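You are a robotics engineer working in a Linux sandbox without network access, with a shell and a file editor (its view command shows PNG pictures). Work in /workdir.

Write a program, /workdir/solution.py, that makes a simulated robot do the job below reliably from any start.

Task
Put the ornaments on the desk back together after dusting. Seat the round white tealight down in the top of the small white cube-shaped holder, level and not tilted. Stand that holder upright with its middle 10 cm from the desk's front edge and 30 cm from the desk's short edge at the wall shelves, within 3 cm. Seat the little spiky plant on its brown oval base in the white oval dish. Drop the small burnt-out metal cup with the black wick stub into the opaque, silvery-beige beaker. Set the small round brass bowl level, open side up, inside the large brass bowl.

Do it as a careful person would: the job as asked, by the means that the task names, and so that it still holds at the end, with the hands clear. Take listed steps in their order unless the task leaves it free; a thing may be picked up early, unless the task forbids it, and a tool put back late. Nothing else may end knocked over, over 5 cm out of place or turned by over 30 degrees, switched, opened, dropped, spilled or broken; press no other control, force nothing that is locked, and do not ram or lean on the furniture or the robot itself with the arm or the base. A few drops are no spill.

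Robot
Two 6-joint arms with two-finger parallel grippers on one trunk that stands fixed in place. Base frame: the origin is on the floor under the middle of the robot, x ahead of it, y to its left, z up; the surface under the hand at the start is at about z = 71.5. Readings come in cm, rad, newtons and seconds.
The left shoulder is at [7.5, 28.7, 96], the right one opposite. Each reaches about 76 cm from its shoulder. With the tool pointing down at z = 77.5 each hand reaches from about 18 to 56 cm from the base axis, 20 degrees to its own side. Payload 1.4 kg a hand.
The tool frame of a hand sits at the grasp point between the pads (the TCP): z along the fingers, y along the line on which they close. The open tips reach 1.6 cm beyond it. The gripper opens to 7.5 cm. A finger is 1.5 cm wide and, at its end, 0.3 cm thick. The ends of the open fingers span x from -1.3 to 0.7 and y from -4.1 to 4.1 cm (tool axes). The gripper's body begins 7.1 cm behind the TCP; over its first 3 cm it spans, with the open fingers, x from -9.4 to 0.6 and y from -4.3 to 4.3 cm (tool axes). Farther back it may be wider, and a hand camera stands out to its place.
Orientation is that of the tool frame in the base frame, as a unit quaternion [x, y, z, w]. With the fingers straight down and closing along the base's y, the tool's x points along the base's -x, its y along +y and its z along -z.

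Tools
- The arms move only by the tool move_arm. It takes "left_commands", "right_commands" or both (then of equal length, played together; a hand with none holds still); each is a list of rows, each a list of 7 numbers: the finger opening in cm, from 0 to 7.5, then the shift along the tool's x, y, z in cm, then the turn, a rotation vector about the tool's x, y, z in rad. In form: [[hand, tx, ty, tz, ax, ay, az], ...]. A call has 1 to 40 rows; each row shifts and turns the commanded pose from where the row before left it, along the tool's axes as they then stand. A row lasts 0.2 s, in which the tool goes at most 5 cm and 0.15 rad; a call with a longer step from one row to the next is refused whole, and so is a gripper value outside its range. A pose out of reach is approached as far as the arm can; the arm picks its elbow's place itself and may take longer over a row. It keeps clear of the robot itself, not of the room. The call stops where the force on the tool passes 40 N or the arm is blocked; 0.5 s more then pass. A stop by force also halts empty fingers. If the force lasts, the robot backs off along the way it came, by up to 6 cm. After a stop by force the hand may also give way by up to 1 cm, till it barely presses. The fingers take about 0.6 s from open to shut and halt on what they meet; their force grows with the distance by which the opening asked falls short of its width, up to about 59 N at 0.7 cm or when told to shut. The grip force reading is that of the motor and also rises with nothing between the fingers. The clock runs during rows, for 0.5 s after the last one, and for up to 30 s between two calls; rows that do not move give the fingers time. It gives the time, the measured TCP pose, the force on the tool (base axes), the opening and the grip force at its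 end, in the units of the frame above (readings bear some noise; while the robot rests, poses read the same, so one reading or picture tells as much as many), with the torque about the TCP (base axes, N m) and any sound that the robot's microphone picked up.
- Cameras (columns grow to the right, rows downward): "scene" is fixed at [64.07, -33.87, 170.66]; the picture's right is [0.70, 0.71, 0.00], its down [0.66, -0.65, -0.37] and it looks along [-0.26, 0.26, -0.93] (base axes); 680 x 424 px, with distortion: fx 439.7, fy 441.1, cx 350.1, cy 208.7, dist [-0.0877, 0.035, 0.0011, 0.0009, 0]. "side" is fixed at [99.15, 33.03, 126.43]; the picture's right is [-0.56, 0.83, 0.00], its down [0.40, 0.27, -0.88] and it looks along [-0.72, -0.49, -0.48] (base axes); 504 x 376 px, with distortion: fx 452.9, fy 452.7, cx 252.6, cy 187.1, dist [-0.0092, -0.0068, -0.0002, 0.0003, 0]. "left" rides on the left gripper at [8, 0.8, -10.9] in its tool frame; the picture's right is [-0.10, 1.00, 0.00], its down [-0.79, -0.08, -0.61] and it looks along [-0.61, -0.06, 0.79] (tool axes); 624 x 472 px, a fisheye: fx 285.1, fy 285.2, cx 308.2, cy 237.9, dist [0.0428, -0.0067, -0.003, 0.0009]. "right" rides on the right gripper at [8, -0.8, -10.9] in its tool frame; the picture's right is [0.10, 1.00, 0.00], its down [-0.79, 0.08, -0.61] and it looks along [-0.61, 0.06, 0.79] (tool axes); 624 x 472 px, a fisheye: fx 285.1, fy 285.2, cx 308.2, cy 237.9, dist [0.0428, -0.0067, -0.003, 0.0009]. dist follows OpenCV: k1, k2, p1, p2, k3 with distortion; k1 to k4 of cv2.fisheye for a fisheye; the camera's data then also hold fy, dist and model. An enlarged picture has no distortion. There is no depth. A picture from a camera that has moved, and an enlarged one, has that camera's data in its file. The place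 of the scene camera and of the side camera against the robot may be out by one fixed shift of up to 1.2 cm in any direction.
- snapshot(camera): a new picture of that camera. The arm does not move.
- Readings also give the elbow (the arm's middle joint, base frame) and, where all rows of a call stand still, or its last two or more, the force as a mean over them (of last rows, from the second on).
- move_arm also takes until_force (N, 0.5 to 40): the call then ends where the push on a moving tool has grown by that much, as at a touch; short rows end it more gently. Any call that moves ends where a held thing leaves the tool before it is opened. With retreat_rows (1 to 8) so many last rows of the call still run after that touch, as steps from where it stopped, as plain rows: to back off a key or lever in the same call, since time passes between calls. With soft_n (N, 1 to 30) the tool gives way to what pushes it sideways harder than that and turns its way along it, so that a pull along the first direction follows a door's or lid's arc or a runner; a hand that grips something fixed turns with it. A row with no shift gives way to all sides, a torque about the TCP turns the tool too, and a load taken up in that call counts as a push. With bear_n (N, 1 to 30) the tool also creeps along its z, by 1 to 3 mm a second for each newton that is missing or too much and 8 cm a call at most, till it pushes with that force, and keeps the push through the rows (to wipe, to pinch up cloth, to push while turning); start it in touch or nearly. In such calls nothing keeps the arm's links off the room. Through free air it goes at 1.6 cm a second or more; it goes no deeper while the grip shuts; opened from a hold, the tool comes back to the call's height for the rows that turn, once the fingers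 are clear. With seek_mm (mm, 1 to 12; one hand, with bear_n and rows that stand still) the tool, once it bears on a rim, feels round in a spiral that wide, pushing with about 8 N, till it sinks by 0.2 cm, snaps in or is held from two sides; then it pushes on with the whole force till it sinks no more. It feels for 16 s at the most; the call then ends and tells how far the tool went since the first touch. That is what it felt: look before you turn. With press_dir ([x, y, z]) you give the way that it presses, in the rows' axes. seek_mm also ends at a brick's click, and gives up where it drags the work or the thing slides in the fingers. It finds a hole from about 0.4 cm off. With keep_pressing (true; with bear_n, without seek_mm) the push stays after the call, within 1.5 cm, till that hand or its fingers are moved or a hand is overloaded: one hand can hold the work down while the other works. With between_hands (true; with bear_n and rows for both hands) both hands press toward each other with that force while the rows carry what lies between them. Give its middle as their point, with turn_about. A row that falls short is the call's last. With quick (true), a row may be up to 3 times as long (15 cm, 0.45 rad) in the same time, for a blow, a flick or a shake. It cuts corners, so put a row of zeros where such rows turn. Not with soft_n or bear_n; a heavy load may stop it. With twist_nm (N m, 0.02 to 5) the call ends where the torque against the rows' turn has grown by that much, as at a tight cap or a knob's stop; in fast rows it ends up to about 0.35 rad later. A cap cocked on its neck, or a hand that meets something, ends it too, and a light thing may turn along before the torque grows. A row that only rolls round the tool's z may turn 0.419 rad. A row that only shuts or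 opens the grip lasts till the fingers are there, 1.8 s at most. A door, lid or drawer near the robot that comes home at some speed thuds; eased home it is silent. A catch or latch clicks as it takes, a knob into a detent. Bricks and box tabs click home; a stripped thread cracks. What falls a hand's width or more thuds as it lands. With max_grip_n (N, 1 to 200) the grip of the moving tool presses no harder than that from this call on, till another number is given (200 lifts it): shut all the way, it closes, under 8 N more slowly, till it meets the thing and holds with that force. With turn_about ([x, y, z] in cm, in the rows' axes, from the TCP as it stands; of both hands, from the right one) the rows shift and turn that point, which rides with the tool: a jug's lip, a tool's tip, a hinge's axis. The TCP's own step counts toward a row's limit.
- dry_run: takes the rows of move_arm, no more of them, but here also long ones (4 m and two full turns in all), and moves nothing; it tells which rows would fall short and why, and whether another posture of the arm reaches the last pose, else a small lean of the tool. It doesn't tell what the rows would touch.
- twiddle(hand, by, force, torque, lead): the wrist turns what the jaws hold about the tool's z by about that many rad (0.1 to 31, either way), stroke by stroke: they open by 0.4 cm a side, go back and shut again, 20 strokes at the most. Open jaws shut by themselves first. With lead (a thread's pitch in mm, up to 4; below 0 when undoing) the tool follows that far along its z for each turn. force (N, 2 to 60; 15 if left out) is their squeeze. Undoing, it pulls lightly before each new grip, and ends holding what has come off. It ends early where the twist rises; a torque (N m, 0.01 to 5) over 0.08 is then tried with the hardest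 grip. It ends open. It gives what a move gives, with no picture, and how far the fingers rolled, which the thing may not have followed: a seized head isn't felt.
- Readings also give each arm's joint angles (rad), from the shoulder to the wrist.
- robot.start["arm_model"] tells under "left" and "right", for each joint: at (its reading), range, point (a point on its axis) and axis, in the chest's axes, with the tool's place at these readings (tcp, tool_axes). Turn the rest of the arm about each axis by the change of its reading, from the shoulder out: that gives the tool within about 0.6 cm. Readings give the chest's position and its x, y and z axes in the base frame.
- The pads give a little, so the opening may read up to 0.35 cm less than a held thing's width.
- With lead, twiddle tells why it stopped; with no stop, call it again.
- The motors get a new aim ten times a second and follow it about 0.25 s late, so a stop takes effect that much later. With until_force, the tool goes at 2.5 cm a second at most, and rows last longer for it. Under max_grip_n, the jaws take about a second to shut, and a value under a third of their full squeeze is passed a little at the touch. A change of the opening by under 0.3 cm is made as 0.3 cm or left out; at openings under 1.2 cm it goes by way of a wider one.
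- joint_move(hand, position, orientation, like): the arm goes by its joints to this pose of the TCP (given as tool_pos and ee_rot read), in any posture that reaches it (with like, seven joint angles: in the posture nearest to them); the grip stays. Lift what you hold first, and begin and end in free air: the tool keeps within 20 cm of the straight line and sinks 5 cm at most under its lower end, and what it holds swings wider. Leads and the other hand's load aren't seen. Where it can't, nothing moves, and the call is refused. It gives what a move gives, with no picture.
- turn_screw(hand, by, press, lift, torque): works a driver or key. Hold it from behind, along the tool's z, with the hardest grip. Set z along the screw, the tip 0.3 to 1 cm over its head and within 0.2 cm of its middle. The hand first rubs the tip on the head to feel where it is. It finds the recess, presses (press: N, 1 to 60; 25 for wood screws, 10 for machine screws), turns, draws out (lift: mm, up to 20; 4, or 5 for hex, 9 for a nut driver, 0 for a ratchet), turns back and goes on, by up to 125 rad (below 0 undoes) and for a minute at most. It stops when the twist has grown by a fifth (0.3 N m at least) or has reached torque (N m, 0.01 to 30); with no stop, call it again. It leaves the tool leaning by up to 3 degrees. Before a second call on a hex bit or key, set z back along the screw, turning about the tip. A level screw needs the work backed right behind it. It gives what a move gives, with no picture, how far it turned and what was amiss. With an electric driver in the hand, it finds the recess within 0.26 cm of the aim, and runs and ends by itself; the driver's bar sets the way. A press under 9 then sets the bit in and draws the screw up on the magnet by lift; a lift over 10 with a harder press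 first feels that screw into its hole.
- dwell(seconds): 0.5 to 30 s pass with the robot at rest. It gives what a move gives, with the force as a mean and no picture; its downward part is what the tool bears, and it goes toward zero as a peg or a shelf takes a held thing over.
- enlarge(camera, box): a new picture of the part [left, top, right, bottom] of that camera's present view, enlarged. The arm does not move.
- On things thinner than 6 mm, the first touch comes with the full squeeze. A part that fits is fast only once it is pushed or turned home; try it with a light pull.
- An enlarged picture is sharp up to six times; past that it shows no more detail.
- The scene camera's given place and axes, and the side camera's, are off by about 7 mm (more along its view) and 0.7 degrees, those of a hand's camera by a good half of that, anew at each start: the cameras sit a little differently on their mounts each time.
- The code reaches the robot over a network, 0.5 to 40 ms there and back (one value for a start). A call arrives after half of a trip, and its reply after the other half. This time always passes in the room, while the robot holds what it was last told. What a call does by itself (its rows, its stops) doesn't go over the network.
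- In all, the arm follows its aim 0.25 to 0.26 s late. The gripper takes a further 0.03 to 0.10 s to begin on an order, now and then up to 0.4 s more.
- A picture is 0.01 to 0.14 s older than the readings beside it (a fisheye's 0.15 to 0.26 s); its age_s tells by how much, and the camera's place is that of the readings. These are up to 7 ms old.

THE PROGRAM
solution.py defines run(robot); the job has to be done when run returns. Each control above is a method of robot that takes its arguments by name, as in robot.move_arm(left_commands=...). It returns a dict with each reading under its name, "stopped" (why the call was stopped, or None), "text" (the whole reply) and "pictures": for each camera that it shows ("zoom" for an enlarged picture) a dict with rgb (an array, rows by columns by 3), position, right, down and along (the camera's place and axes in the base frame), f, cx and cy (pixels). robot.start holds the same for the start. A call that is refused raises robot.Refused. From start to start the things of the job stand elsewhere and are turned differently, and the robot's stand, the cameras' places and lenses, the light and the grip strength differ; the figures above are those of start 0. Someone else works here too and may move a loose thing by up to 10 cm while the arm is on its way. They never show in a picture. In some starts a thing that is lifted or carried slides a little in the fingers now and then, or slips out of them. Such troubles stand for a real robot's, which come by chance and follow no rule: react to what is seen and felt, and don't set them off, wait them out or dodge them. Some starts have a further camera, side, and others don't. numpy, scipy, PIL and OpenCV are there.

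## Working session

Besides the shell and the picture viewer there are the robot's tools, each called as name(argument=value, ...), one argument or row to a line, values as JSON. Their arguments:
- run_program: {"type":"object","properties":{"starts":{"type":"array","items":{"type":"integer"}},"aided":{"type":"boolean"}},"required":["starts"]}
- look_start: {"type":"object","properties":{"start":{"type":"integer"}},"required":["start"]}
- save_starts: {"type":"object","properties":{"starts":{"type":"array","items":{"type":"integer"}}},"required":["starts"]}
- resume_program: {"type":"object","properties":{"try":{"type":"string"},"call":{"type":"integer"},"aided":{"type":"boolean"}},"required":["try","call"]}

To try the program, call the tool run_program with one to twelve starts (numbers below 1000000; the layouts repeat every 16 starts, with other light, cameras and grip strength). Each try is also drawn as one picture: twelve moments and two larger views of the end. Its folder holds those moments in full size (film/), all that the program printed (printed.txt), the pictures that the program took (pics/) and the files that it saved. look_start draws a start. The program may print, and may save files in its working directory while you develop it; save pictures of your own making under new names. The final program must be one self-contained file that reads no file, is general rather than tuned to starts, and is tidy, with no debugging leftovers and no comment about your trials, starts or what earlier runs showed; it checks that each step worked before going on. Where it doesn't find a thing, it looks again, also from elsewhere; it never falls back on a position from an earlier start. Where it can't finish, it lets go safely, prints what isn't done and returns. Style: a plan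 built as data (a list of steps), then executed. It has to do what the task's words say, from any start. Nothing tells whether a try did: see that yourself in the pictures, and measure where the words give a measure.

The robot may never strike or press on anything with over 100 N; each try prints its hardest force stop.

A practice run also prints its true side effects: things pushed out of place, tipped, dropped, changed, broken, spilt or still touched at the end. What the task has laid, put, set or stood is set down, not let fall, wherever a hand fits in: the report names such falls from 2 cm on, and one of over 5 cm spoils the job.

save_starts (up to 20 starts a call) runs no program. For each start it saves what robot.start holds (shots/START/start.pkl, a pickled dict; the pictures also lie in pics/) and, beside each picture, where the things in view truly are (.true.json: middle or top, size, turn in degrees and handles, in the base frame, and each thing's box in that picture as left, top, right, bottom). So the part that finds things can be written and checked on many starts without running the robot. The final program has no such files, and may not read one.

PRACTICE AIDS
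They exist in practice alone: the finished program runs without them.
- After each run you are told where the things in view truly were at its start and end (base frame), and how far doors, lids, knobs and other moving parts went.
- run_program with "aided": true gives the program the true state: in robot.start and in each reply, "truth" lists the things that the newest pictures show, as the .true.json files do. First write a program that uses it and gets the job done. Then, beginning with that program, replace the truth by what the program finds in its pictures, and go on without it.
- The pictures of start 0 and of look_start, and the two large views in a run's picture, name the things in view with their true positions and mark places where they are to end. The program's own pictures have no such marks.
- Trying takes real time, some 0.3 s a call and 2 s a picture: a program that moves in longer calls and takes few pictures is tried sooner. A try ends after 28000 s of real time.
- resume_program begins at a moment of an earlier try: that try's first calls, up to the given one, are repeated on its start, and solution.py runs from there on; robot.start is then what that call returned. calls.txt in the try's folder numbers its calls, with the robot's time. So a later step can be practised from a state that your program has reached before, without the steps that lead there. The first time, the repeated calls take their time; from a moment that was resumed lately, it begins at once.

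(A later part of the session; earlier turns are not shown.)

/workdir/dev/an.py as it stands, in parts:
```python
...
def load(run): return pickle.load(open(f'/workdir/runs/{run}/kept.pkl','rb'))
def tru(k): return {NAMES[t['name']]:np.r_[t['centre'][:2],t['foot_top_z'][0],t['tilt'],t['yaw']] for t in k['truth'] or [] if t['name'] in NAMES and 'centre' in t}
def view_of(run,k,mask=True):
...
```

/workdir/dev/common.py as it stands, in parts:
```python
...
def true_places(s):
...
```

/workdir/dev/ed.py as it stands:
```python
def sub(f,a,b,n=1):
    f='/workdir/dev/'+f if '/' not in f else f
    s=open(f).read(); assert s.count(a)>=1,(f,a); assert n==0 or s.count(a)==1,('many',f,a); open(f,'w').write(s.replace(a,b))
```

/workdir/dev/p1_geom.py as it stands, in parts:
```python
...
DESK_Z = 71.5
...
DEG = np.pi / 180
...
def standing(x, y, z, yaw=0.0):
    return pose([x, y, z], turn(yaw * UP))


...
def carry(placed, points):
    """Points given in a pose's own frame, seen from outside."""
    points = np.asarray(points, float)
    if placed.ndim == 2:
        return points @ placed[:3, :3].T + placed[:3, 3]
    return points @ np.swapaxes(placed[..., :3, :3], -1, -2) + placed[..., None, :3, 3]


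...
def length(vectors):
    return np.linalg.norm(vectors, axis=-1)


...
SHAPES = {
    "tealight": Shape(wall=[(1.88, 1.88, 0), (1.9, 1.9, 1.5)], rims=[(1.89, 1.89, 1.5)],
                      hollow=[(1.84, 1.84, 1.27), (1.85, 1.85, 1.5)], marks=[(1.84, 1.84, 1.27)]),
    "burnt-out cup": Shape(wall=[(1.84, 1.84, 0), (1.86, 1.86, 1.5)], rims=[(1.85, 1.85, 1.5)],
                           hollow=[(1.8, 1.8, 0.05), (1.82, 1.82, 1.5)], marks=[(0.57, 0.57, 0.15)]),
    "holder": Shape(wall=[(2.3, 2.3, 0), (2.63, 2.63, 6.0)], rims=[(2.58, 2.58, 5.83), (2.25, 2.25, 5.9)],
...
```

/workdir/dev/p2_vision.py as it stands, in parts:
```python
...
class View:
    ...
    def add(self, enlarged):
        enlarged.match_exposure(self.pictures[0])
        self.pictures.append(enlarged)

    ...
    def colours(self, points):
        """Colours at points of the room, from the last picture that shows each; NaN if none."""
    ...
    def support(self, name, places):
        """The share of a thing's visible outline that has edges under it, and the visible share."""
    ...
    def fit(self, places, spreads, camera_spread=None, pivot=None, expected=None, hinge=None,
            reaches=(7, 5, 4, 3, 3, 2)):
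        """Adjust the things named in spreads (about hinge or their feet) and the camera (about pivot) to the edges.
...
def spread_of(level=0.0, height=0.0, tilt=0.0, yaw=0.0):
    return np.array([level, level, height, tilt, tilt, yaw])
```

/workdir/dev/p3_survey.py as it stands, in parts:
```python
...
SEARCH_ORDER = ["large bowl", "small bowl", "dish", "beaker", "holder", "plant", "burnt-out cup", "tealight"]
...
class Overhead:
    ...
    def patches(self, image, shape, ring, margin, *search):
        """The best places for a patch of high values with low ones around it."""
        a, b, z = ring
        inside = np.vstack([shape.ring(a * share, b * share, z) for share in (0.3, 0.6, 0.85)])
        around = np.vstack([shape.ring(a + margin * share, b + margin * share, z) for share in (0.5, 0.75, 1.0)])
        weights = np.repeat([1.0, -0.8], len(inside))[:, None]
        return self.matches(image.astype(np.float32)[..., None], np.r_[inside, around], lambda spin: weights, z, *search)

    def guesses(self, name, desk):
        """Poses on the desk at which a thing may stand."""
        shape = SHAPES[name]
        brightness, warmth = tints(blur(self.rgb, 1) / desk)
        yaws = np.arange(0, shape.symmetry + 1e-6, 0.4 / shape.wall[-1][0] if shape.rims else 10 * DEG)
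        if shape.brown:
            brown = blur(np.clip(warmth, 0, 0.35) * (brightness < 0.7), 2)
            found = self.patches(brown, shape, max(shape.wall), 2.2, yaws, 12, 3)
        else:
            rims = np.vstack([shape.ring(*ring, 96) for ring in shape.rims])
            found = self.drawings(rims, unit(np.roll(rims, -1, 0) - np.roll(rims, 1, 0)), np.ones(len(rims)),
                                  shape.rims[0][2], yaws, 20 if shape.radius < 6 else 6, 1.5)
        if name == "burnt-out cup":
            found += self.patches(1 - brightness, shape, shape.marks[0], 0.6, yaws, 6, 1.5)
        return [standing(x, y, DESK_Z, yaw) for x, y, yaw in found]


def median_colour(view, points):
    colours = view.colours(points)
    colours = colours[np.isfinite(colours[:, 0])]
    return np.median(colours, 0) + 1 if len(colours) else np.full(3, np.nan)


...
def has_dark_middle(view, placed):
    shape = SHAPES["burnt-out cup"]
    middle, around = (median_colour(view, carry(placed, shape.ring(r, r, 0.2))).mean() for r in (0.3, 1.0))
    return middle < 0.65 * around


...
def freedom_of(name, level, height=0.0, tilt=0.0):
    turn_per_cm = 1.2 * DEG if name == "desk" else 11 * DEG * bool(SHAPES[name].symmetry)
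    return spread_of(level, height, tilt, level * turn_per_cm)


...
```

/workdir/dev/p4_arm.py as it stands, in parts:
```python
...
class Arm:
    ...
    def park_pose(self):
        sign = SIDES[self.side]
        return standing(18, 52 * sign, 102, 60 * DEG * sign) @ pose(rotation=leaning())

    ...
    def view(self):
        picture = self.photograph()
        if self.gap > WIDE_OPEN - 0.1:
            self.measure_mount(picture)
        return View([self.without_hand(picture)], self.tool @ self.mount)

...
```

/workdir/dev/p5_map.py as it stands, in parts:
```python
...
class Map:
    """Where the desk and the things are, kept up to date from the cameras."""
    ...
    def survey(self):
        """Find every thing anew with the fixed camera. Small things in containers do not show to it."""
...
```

View /workdir/pics/a.png

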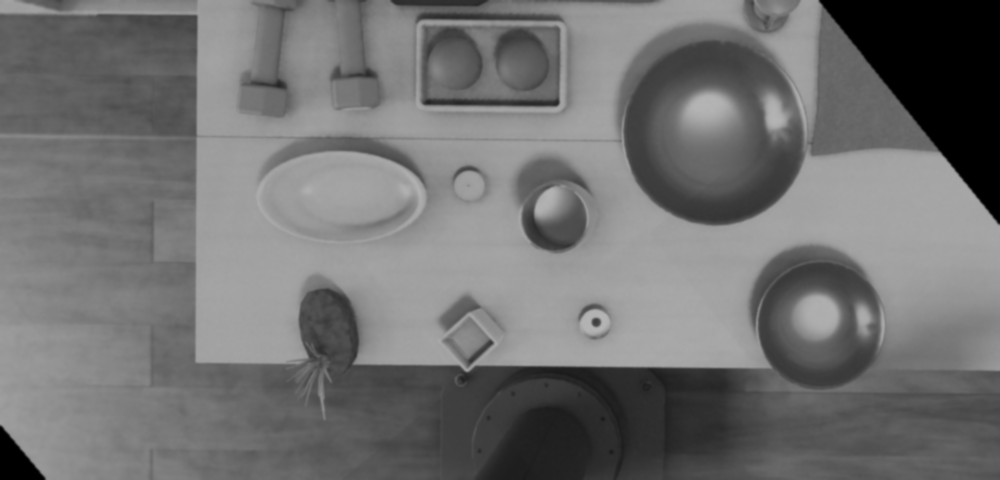

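```bash
cd /workdir/dev; cat > /tmp/e4.py <<'E'
import sys; sys.path.insert(0,'/workdir/dev')
from ed import sub
sub('p3_survey.py','''            found += self.patches(1 - brightness, shape, shape.marks[0], 0.6, yaws, 6, 1.5)''','''            spots = cv2.morphologyEx(brightness, cv2.MORPH_BLACKHAT, np.ones((2 * self.per_cm - 1,) * 2))
            found += self.patches(spots, shape, shape.marks[0], 0.6, yaws, 8, 1.5)''')
sub('p3_survey.py','''    shape = SHAPES["burnt-out cup"]
    middle, around = (median_colour(view, carry(placed, shape.ring(r, r, 0.2))).mean() for r in (0.3, 1.0))
    return middle < 0.65 * around
''','''    """Whether a dark spot lies in or near the middle of a tealight's tin."""
    middles = np.array([(x, y, 0.2) for x, y in product(np.arange(-0.8, 0.9, 0.2), repeat=2) if np.hypot(x, y) < 0.9])
    ring = SHAPES["burnt-out cup"].ring(1, 1, 0, 16)
    inner, outer = (view.colours(carry(placed, middles[:, None] + radius * ring)).mean(-1) for radius in (0.25, 0.9))
    return (inner.max(1) < 0.7 * np.median(outer, 1)).any()
''')
sub('p4_arm.py','standing(18, 52 * sign, 102,','standing(18, 52 * sign, 99,')
E
python /tmp/e4.py; cd ..; cat > dev/t25.py <<'E'
from an import *
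import common
# replay the first survey of recorded runs
for d in sorted(sum((glob.glob(f'runs/{b}_start*') for b in sys.argv[2:]),[]))[int(sys.argv[1])::2]:
    run=os.path.basename(d); k=load(run)[0]; v=view_of(run,k); T=tru(k)
    M=Map.__new__(Map); M.places={'desk':k['places']['desk']}; M.contents={}; M.last_seen={}; M.fixed_view=lambda:v; sc={}
    common.note=lambda *a: sc.__setitem__(a[1],a[2]); M.survey(); P=M.places
    off=np.median([P[n][:2,3]-T[n][:2] for n in ('holder','beaker','small bowl','tealight','burnt-out cup') if n in T and n in P],0)
    def ratio(placed):
        middles=np.array([(x,y,0.2) for x,y in product(np.arange(-0.8,0.9,0.2),repeat=2) if np.hypot(x,y)<0.9]); ring=SHAPES["burnt-out cup"].ring(1,1,0,16)
        i,o=(v.colours(carry(placed,middles[:,None]+r*ring)).mean(-1) for r in (.25,.9)); return np.nanmin(i.max(1)/np.median(o,1))
    print(run.ljust(12),' '.join(f"{n[:3]} {sc[n]:.2f}"+(f"/{length(P[n][:2,3]-T[n][:2]-off):.1f}" if n in P and n in T else '' if n in P else '!!!') for n in SEARCH_ORDER),[round(float(ratio(P[n])),2) for n in ('burnt-out cup','tealight') if n in P],flush=True)
E
(OMP_NUM_THREADS=1 python dev/t25.py 0 009 010 013 014 016 017 > /tmp/o0 &  OMP_NUM_THREADS=1 python dev/t25.py 1 009 010 013 014 016 017 > /tmp/o1; wait); sort /tmp/o0 /tmp/o1
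```

```text
009_start1   lar 0.68 sma 0.85/0.5 dis 0.82 bea 0.78/0.1 hol 0.87/0.3 pla 0.66/0.3 bur 0.87/0.2 tea 0.82/0.1 [0.36, 0.99]
009_start13  lar 0.84 sma 0.89/0.1 dis 0.76 bea 0.83/0.1 hol 0.85/0.0 pla 0.66/0.2 bur 0.81/0.0 tea 0.80/0.0 [0.32, 0.98]
009_start14  lar 0.71 sma 0.92/0.4 dis 0.79 bea 0.86/0.1 hol 0.89/0.1 pla 0.75/0.2 bur 0.92/0.1 tea 0.87/0.0 [0.58, 1.0]
009_start15  lar 0.63 sma 0.86/0.3 dis 0.66 bea 0.79/0.1 hol 0.81/0.1 pla 0.60/0.3 bur 0.74/0.1 tea 0.77/0.1 [0.34, 0.98]
009_start16  lar 0.80 sma 0.82/0.4 dis 0.76 bea 0.83/0.0 hol 0.91/0.2 pla 0.66/0.2 bur 0.92/0.1 tea 0.80/0.1 [0.43, 0.99]
009_start18  lar 0.62 sma 0.83/0.5 dis 0.69 bea 0.69/0.3 hol 0.96/0.1 pla 0.60/0.7 bur 0.81/0.1 tea 0.92/0.0 [0.44, 0.99]
009_start5   lar 0.86 sma 0.94/0.3 dis 0.71 bea 0.84/0.2 hol 0.90/0.0 pla 0.66/0.2 bur 0.86/0.1 tea 0.88/0.2 [0.46, 1.0]
009_start8   lar 0.92 sma 0.90/0.1 dis 0.70 bea 0.72/0.1 hol 0.83/0.0 pla 0.79/0.2 bur 0.92/0.0 tea 0.72/0.2 [0.41, 0.99]
010_start20  lar 0.89 sma 0.97/0.2 dis 0.71 bea 0.80/0.1 hol 0.87/0.1 pla 0.74/0.4 bur 0.85/0.0 tea 0.79/0.1 [0.37, 1.0]
010_start22  lar 0.87 sma 0.87/0.2 dis 0.67 bea 0.82/0.0 hol 0.83/0.1 pla 0.72/0.5 bur 0.75/0.0 tea 0.87/0.1 [0.52, 0.97]
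010_start23  lar 0.95 sma 0.90/0.2 dis 0.83 bea 0.85/0.1 hol 0.89/0.2 pla 0.75/0.3 bur 0.89/0.0 tea 0.84/0.2 [0.42, 0.99]
010_start25  lar 0.91 sma 0.87/0.3 dis 0.82 bea 0.84/0.2 hol 0.90/0.0 pla 0.72/0.3 bur 0.82/0.1 tea 0.84/0.2 [0.45, 0.98]
010_start26  lar 0.79 sma 0.87/0.3 dis 0.74 bea 0.82/0.2 hol 0.93/0.1 pla 0.65/1.0 bur 0.88/0.0 tea 0.76/0.3 [0.5, 0.98]
010_start27  lar 0.90 sma 0.93/0.2 dis 0.78 bea 0.84/0.3 hol 0.87/0.1 pla 0.71/0.7 bur 0.75/0.0 tea 0.73/0.1 [0.42, 0.98]
010_start28  lar 0.92 sma 0.90/0.0 dis 0.80 bea 0.86/0.1 hol 0.87/0.0 pla 0.77/0.1 bur 0.86/0.1 tea 0.88/0.2 [0.43, 0.98]
010_start33  lar 0.85 sma 0.88/0.2 dis 0.76 bea 0.83/0.2 hol 0.90/0.1 pla 0.66/0.2 bur 0.85/0.0 tea 0.97/0.0 [0.41, 0.98]
010_start35  lar 0.95 sma 0.86/0.1 dis 0.60 bea 0.79/0.1 hol 0.85/0.0 pla 0.73/0.1 bur 0.75/0.1 tea 0.86/0.1 [0.58, 0.99]
010_start37  lar 0.79 sma 0.83/0.5 dis 0.64 bea 0.80/0.1 hol 0.93/0.2 pla 0.65/0.5 bur 0.89/0.2 tea 0.78/0.2 [0.5, 0.99]
010_start40  lar 0.64 sma 0.75/0.6 dis 0.75 bea 0.76/0.1 hol 0.88/0.2 pla 0.55/0.6 bur 0.79/0.3 tea 0.81/0.5 [0.42, 0.97]
010_start45  lar 0.58 sma 0.82/0.4 dis 0.62 bea 0.79/0.1 hol 0.85/0.1 pla 0.71/0.7 bur 0.80/0.0 tea 0.89/0.1 [0.6, 1.0]
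013_start22  lar 0.87 sma 0.87/0.2 dis 0.68 bea 0.81/0.0 hol 0.83/0.1 pla 0.72/0.5 bur 0.75/0.0 tea 0.87/0.1 [0.52, 0.97]
013_start23  lar 0.95 sma 0.90/0.3 dis 0.83 bea 0.85/0.1 hol 0.89/0.2 pla 0.75/0.3 bur 0.89/0.0 tea 0.84/0.2 [0.42, 0.99]
013_start25  lar 0.91 sma 0.88/0.3 dis 0.81 bea 0.85/0.2 hol 0.91/0.0 pla 0.72/0.3 bur 0.81/0.1 tea 0.86/0.2 [0.46, 0.99]
013_start35  lar 0.95 sma 0.86/0.1 dis 0.60 bea 0.79/0.1 hol 0.85/0.0 pla 0.73/0.1 bur 0.75/0.1 tea 0.86/0.1 [0.58, 0.99]
013_start37  lar 0.79 sma 0.84/0.5 dis 0.63 bea 0.80/0.1 hol 0.93/0.2 pla 0.65/0.5 bur 0.89/0.2 tea 0.78/0.2 [0.5, 0.99]
013_start40  lar 0.64 sma 0.75/0.6 dis 0.75 bea 0.77/0.1 hol 0.88/0.2 pla 0.55/0.6 bur 0.79/0.3 tea 0.81/0.5 [0.42, 0.97]
013_start45  lar 0.58 sma 0.82/0.3 dis 0.62 bea 0.79/0.1 hol 0.85/0.1 pla 0.71/0.7 bur 0.80/0.0 tea 0.89/0.1 [0.6, 1.0]
013_start5   lar 0.86 sma 0.94/0.3 dis 0.71 bea 0.84/0.2 hol 0.90/0.0 pla 0.66/0.2 bur 0.86/0.1 tea 0.88/0.2 [0.46, 1.0]
014_start35  lar 0.95 sma 0.86/0.1 dis 0.60 bea 0.79/0.1 hol 0.85/0.0 pla 0.73/0.1 bur 0.75/0.1 tea 0.86/0.1 [0.58, 0.99]
014_start45  lar 0.59 sma 0.82/0.3 dis 0.62 bea 0.79/0.1 hol 0.85/0.1 pla 0.71/0.7 bur 0.80/0.0 tea 0.89/0.1 [0.59, 1.0]
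014_start46  lar 0.88 sma 0.86/0.2 dis 0.67 bea 0.82/0.1 hol 0.80/0.1 pla 0.71/0.3 bur 0.81/0.1 tea 0.84/0.0 [0.47, 0.99]
014_start47  lar 0.72 sma 0.89/0.2 dis 0.44!!! bea 0.73/0.1 hol 0.71/0.1 pla 0.57/0.4 bur 0.90/0.0 tea 0.95/0.2 [0.61, 1.0]
014_start49  lar 0.87 sma 0.90/0.1 dis 0.77 bea 0.81/0.1 hol 0.80/0.2 pla 0.65/0.5 bur 0.86/0.2 tea 0.92/0.0 [0.41, 1.0]
014_start50  lar 0.92 sma 0.95/0.1 dis 0.71 bea 0.90/0.1 hol 0.90/0.0 pla 0.70/0.3 bur 0.83/0.0 tea 0.89/0.0 [0.4, 0.99]
014_start52  lar 0.90 sma 0.91/0.2 dis 0.74 bea 0.79/0.1 hol 0.87/0.1 pla 0.62/0.8 bur 0.82/0.0 tea 0.91/0.2 [0.44, 0.98]
014_start54  lar 0.89 sma 0.91/0.2 dis 0.67 bea 0.84/0.1 hol 0.89/0.1 pla 0.78/0.5 bur 0.93/0.0 tea 0.94/0.1 [0.46, 0.98]
014_start55  lar 0.65 sma 0.83/0.4 dis 0.76 bea 0.91/0.2 hol 0.85/0.2 pla 0.69/0.8 bur 0.93/0.1 tea 0.96/0.2 [0.4, 0.98]
014_start56  lar 0.89 sma 0.94/0.3 dis 0.83 bea 0.70/0.0 hol 0.95/0.1 pla 0.71/0.2 bur 0.93/0.2 tea 0.92/0.3 [0.56, 0.99]
016_start51  lar 0.92 sma 0.92/0.1 dis 0.74 bea 0.79/0.2 hol 0.89/0.1 pla 0.74/0.1 bur 0.82/0.1 tea 0.87/0.0 [0.35, 1.0]
016_start57  lar 0.91 sma 0.91/0.1 dis 0.77 bea 0.83/0.0 hol 0.90/0.0 pla 0.71/0.0 bur 0.83/0.1 tea 0.83/0.1 [0.41, 0.99]
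016_start58  lar 0.92 sma 0.93/0.0 dis 0.83 bea 0.87/0.0 hol 0.95/0.0 pla 0.70/0.3 bur 0.81/0.0 tea 0.91/0.1 [0.44, 0.99]
016_start59  lar 0.70 sma 0.80/0.4 dis 0.73 bea 0.77/0.2 hol 0.94/0.0 pla 0.65/0.7 bur 0.83/0.1 tea 0.98/0.1 [0.42, 0.99]
016_start60  lar 0.60 sma 0.82/0.5 dis 0.70 bea 0.75/0.3 hol 0.92/0.0 pla 0.69/0.7 bur 0.84/0.2 tea 0.86/0.3 [0.44, 0.99]
016_start61  lar 0.91 sma 0.98/0.4 dis 0.76 bea 0.83/0.1 hol 0.96/0.2 pla 0.74/0.5 bur 0.85/0.2 tea 0.80/0.0 [0.48, 0.99]
017_start54  lar 0.89 sma 0.91/0.2 dis 0.67 bea 0.84/0.1 hol 0.89/0.1 pla 0.78/0.5 bur 0.93/0.0 tea 0.94/0.1 [0.46, 0.98]
017_start64  lar 0.83 sma 0.95/0.4 dis 0.61 bea 0.79/0.0 hol 0.80/0.2 pla 0.72/0.6 bur 0.88/0.1 tea 0.74/0.2 [0.39, 0.99]
017_start65  lar 0.88 sma 0.91/0.1 dis 0.82 bea 0.87/0.1 hol 0.93/0.1 pla 0.69/0.6 bur 0.89/0.1 tea 0.91/0.2 [0.36, 0.99]
017_start66  lar 0.73 sma 0.87/0.4 dis 0.74 bea 0.83/0.4 hol 0.87/0.1 pla 0.63/0.7 bur 0.74/0.1 tea 0.76/0.0 [0.41, 1.0]
017_start67  lar 0.67 sma 0.91/0.3 dis 0.77 bea 0.82/0.2 hol 0.92/0.0 pla 0.72/0.3 bur 0.77/0.1 tea 0.87/0.1 [0.51, 1.0]
017_start68  lar 0.96 sma 0.95/0.2 dis 0.79 bea 0.83/0.1 hol 0.91/0.0 pla 0.73/0.3 bur 0.89/0.1 tea 0.99/0.0 [0.43, 0.98]
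017_start69  lar 0.77 sma 0.90/0.3 dis 0.76 bea 0.86/0.1 hol 0.94/0.1 pla 0.69/0.2 bur 0.88/0.0 tea 0.83/0.2 [0.44, 0.98]
017_start71  lar 0.68 sma 0.78/0.4 dis 0.72 bea 0.76/0.3 hol 0.88/0.3 pla 0.63/1.0 bur 0.76/0.1 tea 0.92/0.4 [0.41, 0.99]
017_start72  lar 0.81 sma 0.86/0.3 dis 0.72 bea 0.77/0.1 hol 0.83/0.0 pla 0.66/0.5 bur 0.92/0.1 tea 0.71/0.1 [0.33, 0.98]
017_start73  lar 0.94 sma 0.94/0.1 dis 0.84 bea 0.87/0.1 hol 0.95/0.0 pla 0.74/0.2 bur 0.84/0.0 tea 0.87/0.1 [0.5, 0.99]
017_start74  lar 0.88 sma 0.84/0.4 dis 0.85 bea 0.87/0.2 hol 0.93/0.0 pla 0.66/0.1 bur 0.87/0.0 tea 0.92/0.2 [0.44, 0.99]
017_start75  lar 0.57 sma 0.69/0.4 dis 0.75 bea 0.78/0.0 hol 0.93/0.1 pla 0.56/1.1 bur 0.87/0.1 tea 0.86/0.2 [0.4, 0.97]
```

```bash
cd /workdir; sed -i 's/inner.max(1) < 0.7 \* np.median/inner.max(1) < 0.8 * np.median/' dev/p3_survey.py; cat > dev/t26.py <<'E'
from an import *
seen=set(); R=[]
def errs(P,T,desk):
    N=[n for n in P if n in T and n not in('plant',)]
    a=np.array([P[n][:2,3] for n in N]+[P['desk'][:2,3]])@[1,1j]; b=np.array([T[n][:2] for n in N]+[desk])@[1,1j]
    a,b=a-a.mean(),b-b.mean(); k=(a*b.conj()).sum()/(abs(b)**2).sum(); return (abs(k)-1)*100,np.sqrt(np.mean(abs(a-b*k/abs(k))**2))
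for d in sorted(sum((glob.glob(f'runs/{b}_start*') for b in sys.argv[1:]),[])):
    run=os.path.basename(d); s=int(run.split('start')[1])
    if s in seen or s==64: continue
    seen.add(s); k=load(run)[0]; TP=true_places(s); T={n:p[:3,3] for n,p in TP.items() if n!='desk'}; row=[*errs(k['places'],T,TP['desk'][:2,3])]; sup=''
    for tilt in (0,0.7):
        v=view_of(run,k); P=dict(k['places']); s0=[v.support(n,P)[0] for n in ('large bowl','plant','dish') if n in P]
        v.fit(P,{n:freedom_of(n,1.5) for n in P},spread_of(0,1.5,tilt*DEG),np.array([45,0,DESK_Z]),reaches=(7,5,5,4,3,3))
        row+=[*errs(P,T,TP['desk'][:2,3])]; sup+=f" dz {v.camera[2,3]-k['camera'][2,3]:.1f} {np.array([v.support(n,P)[0] for n in ('large bowl','plant','dish') if n in P])}"
    R.append(row); print(run.ljust(12),np.array(row),np.array(s0),sup,flush=True)
R=np.array(R); print(R.mean(0),R.std(0))
E
python dev/t26.py 010 014 016 017
```

```text
010_start20  [ 0.53  0.14 -0.17  0.06 -0.57  0.15] [0.88 0.66 0.71]  dz -0.7 [0.92 0.75 0.73] dz -0.8 [0.91 0.75 0.74]
010_start22  [ 0.66  0.21 -0.27  0.1  -0.48  0.13] [0.86 0.61 0.67]  dz -1.1 [0.92 0.75 0.73] dz -1.5 [0.95 0.75 0.72]
010_start23  [-1.1   0.28 -0.56  0.16 -0.53  0.14] [0.92 0.65 0.83]  dz 0.5 [0.96 0.75 0.84] dz 0.7 [0.95 0.75 0.84]
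010_start25  [-1.24  0.3  -0.55  0.14 -0.39  0.11] [0.91 0.72 0.81]  dz 0.6 [0.95 0.73 0.86] dz 0.5 [0.95 0.74 0.87]
010_start26  [ 1.14  0.33 -0.01  0.1  -0.06  0.09] [0.8  0.56 0.74]  dz -1.5 [0.95 0.71 0.76] dz -1.6 [0.95 0.72 0.76]
010_start27  [ 0.85  0.22  0.24  0.09 -0.14  0.09] [0.9  0.63 0.78]  dz -0.7 [0.94 0.73 0.8 ] dz -0.7 [0.94 0.73 0.82]
010_start28  [-0.93  0.24 -0.72  0.21 -0.43  0.12] [0.91 0.67 0.78]  dz 0.1 [0.91 0.76 0.76] dz 0.3 [0.92 0.74 0.79]
010_start33  [ 0.42  0.17  0.48  0.17 -0.36  0.1 ] [0.85 0.58 0.74]  dz 0.1 [0.89 0.66 0.77] dz -0.6 [0.93 0.67 0.86]
010_start35  [ 0.02  0.17 -0.22  0.13 -0.79  0.21] [0.95 0.73 0.6 ]  dz -0.4 [0.95 0.73 0.64] dz -1.0 [0.96 0.74 0.67]
010_start37  [ 1.48  0.36 -0.13  0.06 -0.65  0.17] [0.79 0.65 0.64]  dz -1.5 [0.93 0.73 0.76] dz -1.5 [0.95 0.73 0.76]
010_start40  [ 1.79  0.46 -0.32  0.15 -0.14  0.09] [0.63 0.48 0.75]  dz -2.3 [0.85 0.67 0.75] dz -2.5 [0.9  0.67 0.79]
010_start45  [ 1.14  0.31 -0.71  0.18 -0.17  0.11] [0.58 0.61 0.65]  dz -1.9 [0.93 0.73 0.68] dz -1.4 [0.93 0.73 0.67]
014_start46  [ 0.5   0.16 -0.11  0.07 -0.21  0.08] [0.88 0.71 0.67]  dz -1.0 [0.95 0.73 0.71] dz -0.8 [0.95 0.73 0.7 ]
014_start47  [ 1.04  0.24 -0.53  0.13 -0.44  0.11] [0.72 0.57]  dz -1.4 [0.95 0.67] dz -1.7 [0.95 0.68]
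014_start49  [ 1.07  0.29  0.4   0.13 -0.15  0.09] [0.87 0.56 0.76]  dz -0.6 [0.9  0.66 0.78] dz -0.7 [0.91 0.66 0.79]
014_start50  [ 0.32  0.1   0.16  0.07 -0.04  0.07] [0.92 0.7  0.71]  dz -0.1 [0.91 0.71 0.74] dz -0.0 [0.91 0.71 0.73]
014_start52  [ 0.84  0.22 -0.03  0.08 -0.6   0.15] [0.9  0.56 0.74]  dz -0.8 [0.9  0.69 0.79] dz -1.1 [0.95 0.7  0.86]
014_start54  [ 0.34  0.14 -0.36  0.13 -0.71  0.19] [0.89 0.67 0.67]  dz -0.9 [0.93 0.79 0.68] dz -1.2 [0.93 0.79 0.72]
014_start55  [ 1.02  0.27 -0.15  0.09 -0.1   0.07] [0.65 0.54 0.76]  dz -1.3 [0.94 0.73 0.77] dz -1.3 [0.93 0.72 0.8 ]
014_start56  [ 0.54  0.16 -0.14  0.09  0.14  0.1 ] [0.89 0.63 0.83]  dz -0.6 [0.96 0.72 0.84] dz -0.3 [0.97 0.72 0.87]
016_start51  [ 0.13  0.14 -0.16  0.14 -0.01  0.08] [0.92 0.74 0.74]  dz -0.3 [0.93 0.74 0.74] dz -0.7 [0.93 0.74 0.74]
016_start57  [ 0.38  0.14 -0.17  0.12 -0.17  0.07] [0.91 0.71 0.77]  dz -0.7 [0.93 0.75 0.75] dz -1.2 [0.94 0.77 0.74]
016_start58  [ 0.07  0.06 -0.47  0.13 -0.45  0.13] [0.92 0.61 0.83]  dz -0.6 [0.96 0.7  0.84] dz -0.8 [0.96 0.7  0.84]
016_start59  [ 1.09  0.27 -0.37  0.1  -0.42  0.12] [0.7  0.56 0.73]  dz -1.3 [0.87 0.68 0.83] dz -1.8 [0.94 0.67 0.84]
016_start60  [ 1.09  0.31 -0.46  0.13 -0.28  0.09] [0.6 0.6 0.7]  dz -1.9 [0.93 0.74 0.79] dz -1.8 [0.96 0.73 0.8 ]
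016_start61  [-1.18  0.27 -0.66  0.15 -0.77  0.18] [0.91 0.69 0.76]  dz 0.5 [0.94 0.75 0.82] dz 0.1 [0.96 0.74 0.83]
017_start65  [ 0.35  0.12 -0.21  0.08 -0.28  0.09] [0.88 0.56 0.82]  dz -0.5 [0.92 0.72 0.84] dz -0.6 [0.92 0.72 0.83]
017_start66  [ 1.61  0.39  0.24  0.09 -0.14  0.08] [0.73 0.63 0.74]  dz -1.9 [0.93 0.7  0.77] dz -1.7 [0.93 0.72 0.75]
017_start67  [ 0.69  0.18 -0.5   0.13 -0.32  0.1 ] [0.67 0.72 0.77]  dz -1.8 [0.96 0.72 0.83] dz -1.7 [0.97 0.71 0.83]
017_start68  [0.35 0.09 0.13 0.05 0.08 0.04] [0.96 0.68 0.79]  dz -0.3 [0.96 0.73 0.81] dz -0.3 [0.97 0.73 0.8 ]
017_start69  [ 0.64  0.17 -0.29  0.09 -0.23  0.08] [0.77 0.69 0.76]  dz -0.8 [0.92 0.71 0.77] dz -0.8 [0.93 0.7  0.78]
017_start71  [ 1.16  0.31 -0.28  0.1  -0.35  0.12] [0.68 0.51 0.72]  dz -1.7 [0.9  0.74 0.81] dz -1.7 [0.9  0.72 0.81]
017_start72  [ 0.41  0.12 -0.85  0.25 -0.78  0.23] [0.81 0.54 0.72]  dz -1.2 [0.92 0.67 0.73] dz -1.2 [0.92 0.67 0.73]
017_start73  [-0.04  0.05 -0.39  0.11 -0.39  0.1 ] [0.94 0.74 0.84]  dz -0.3 [0.93 0.73 0.86] dz -0.3 [0.93 0.73 0.86]
017_start74  [-0.96  0.26 -0.61  0.17 -0.43  0.12] [0.88 0.57 0.85]  dz 0.3 [0.94 0.66 0.82] dz 0.1 [0.95 0.67 0.86]
017_start75  [ 1.64  0.38 -0.27  0.08 -0.17  0.07] [0.57 0.51 0.75]  dz -2.1 [0.91 0.7  0.81] dz -2.1 [0.93 0.7  0.82]
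[ 0.5   0.22 -0.25  0.12 -0.33  0.11] [0.78 0.1  0.31 0.04 0.24 0.04]
```

```bash
cd /workdir && ls && wc -l dev/p*.py dev/harness.py && cat dev/t26.py
```

```text
build.py
dev
lg.sh
mont.py
pics
runs
shots
sm.py
solution.py
start0
tools_truth.py
  291 dev/p1_geom.py
  276 dev/p2_vision.py
  218 dev/p3_survey.py
  298 dev/p4_arm.py
  195 dev/p5_map.py
  428 dev/p6_job.py
   52 dev/harness.py
 1758 total
from an import *
seen=set(); R=[]
def errs(P,T,desk):
    N=[n for n in P if n in T and n not in('plant',)]
    a=np.array([P[n][:2,3] for n in N]+[P['desk'][:2,3]])@[1,1j]; b=np.array([T[n][:2] for n in N]+[desk])@[1,1j]
    a,b=a-a.mean(),b-b.mean(); k=(a*b.conj()).sum()/(abs(b)**2).sum(); return (abs(k)-1)*100,np.sqrt(np.mean(abs(a-b*k/abs(k))**2))
for d in sorted(sum((glob.glob(f'runs/{b}_start*') for b in sys.argv[1:]),[])):
    run=os.path.basename(d); s=int(run.split('start')[1])
    if s in seen or s==64: continue
    seen.add(s); k=load(run)[0]; TP=true_places(s); T={n:p[:3,3] for n,p in TP.items() if n!='desk'}; row=[*errs(k['places'],T,TP['desk'][:2,3])]; sup=''
    for tilt in (0,0.7):
        v=view_of(run,k); P=dict(k['places']); s0=[v.support(n,P)[0] for n in ('large bowl','plant','dish') if n in P]
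        v.fit(P,{n:freedom_of(n,1.5) for n in P},spread_of(0,1.5,tilt*DEG),np.array([45,0,DESK_Z]),reaches=(7,5,5,4,3,3))
        row+=[*errs(P,T,TP['desk'][:2,3])]; sup+=f" dz {v.camera[2,3]-k['camera'][2,3]:.1f} {np.array([v.support(n,P)[0] for n in ('large bowl','plant','dish') if n in P])}"
    R.append(row); print(run.ljust(12),np.array(row),np.array(s0),sup,flush=True)
R=np.array(R); print(R.mean(0),R.std(0))
```

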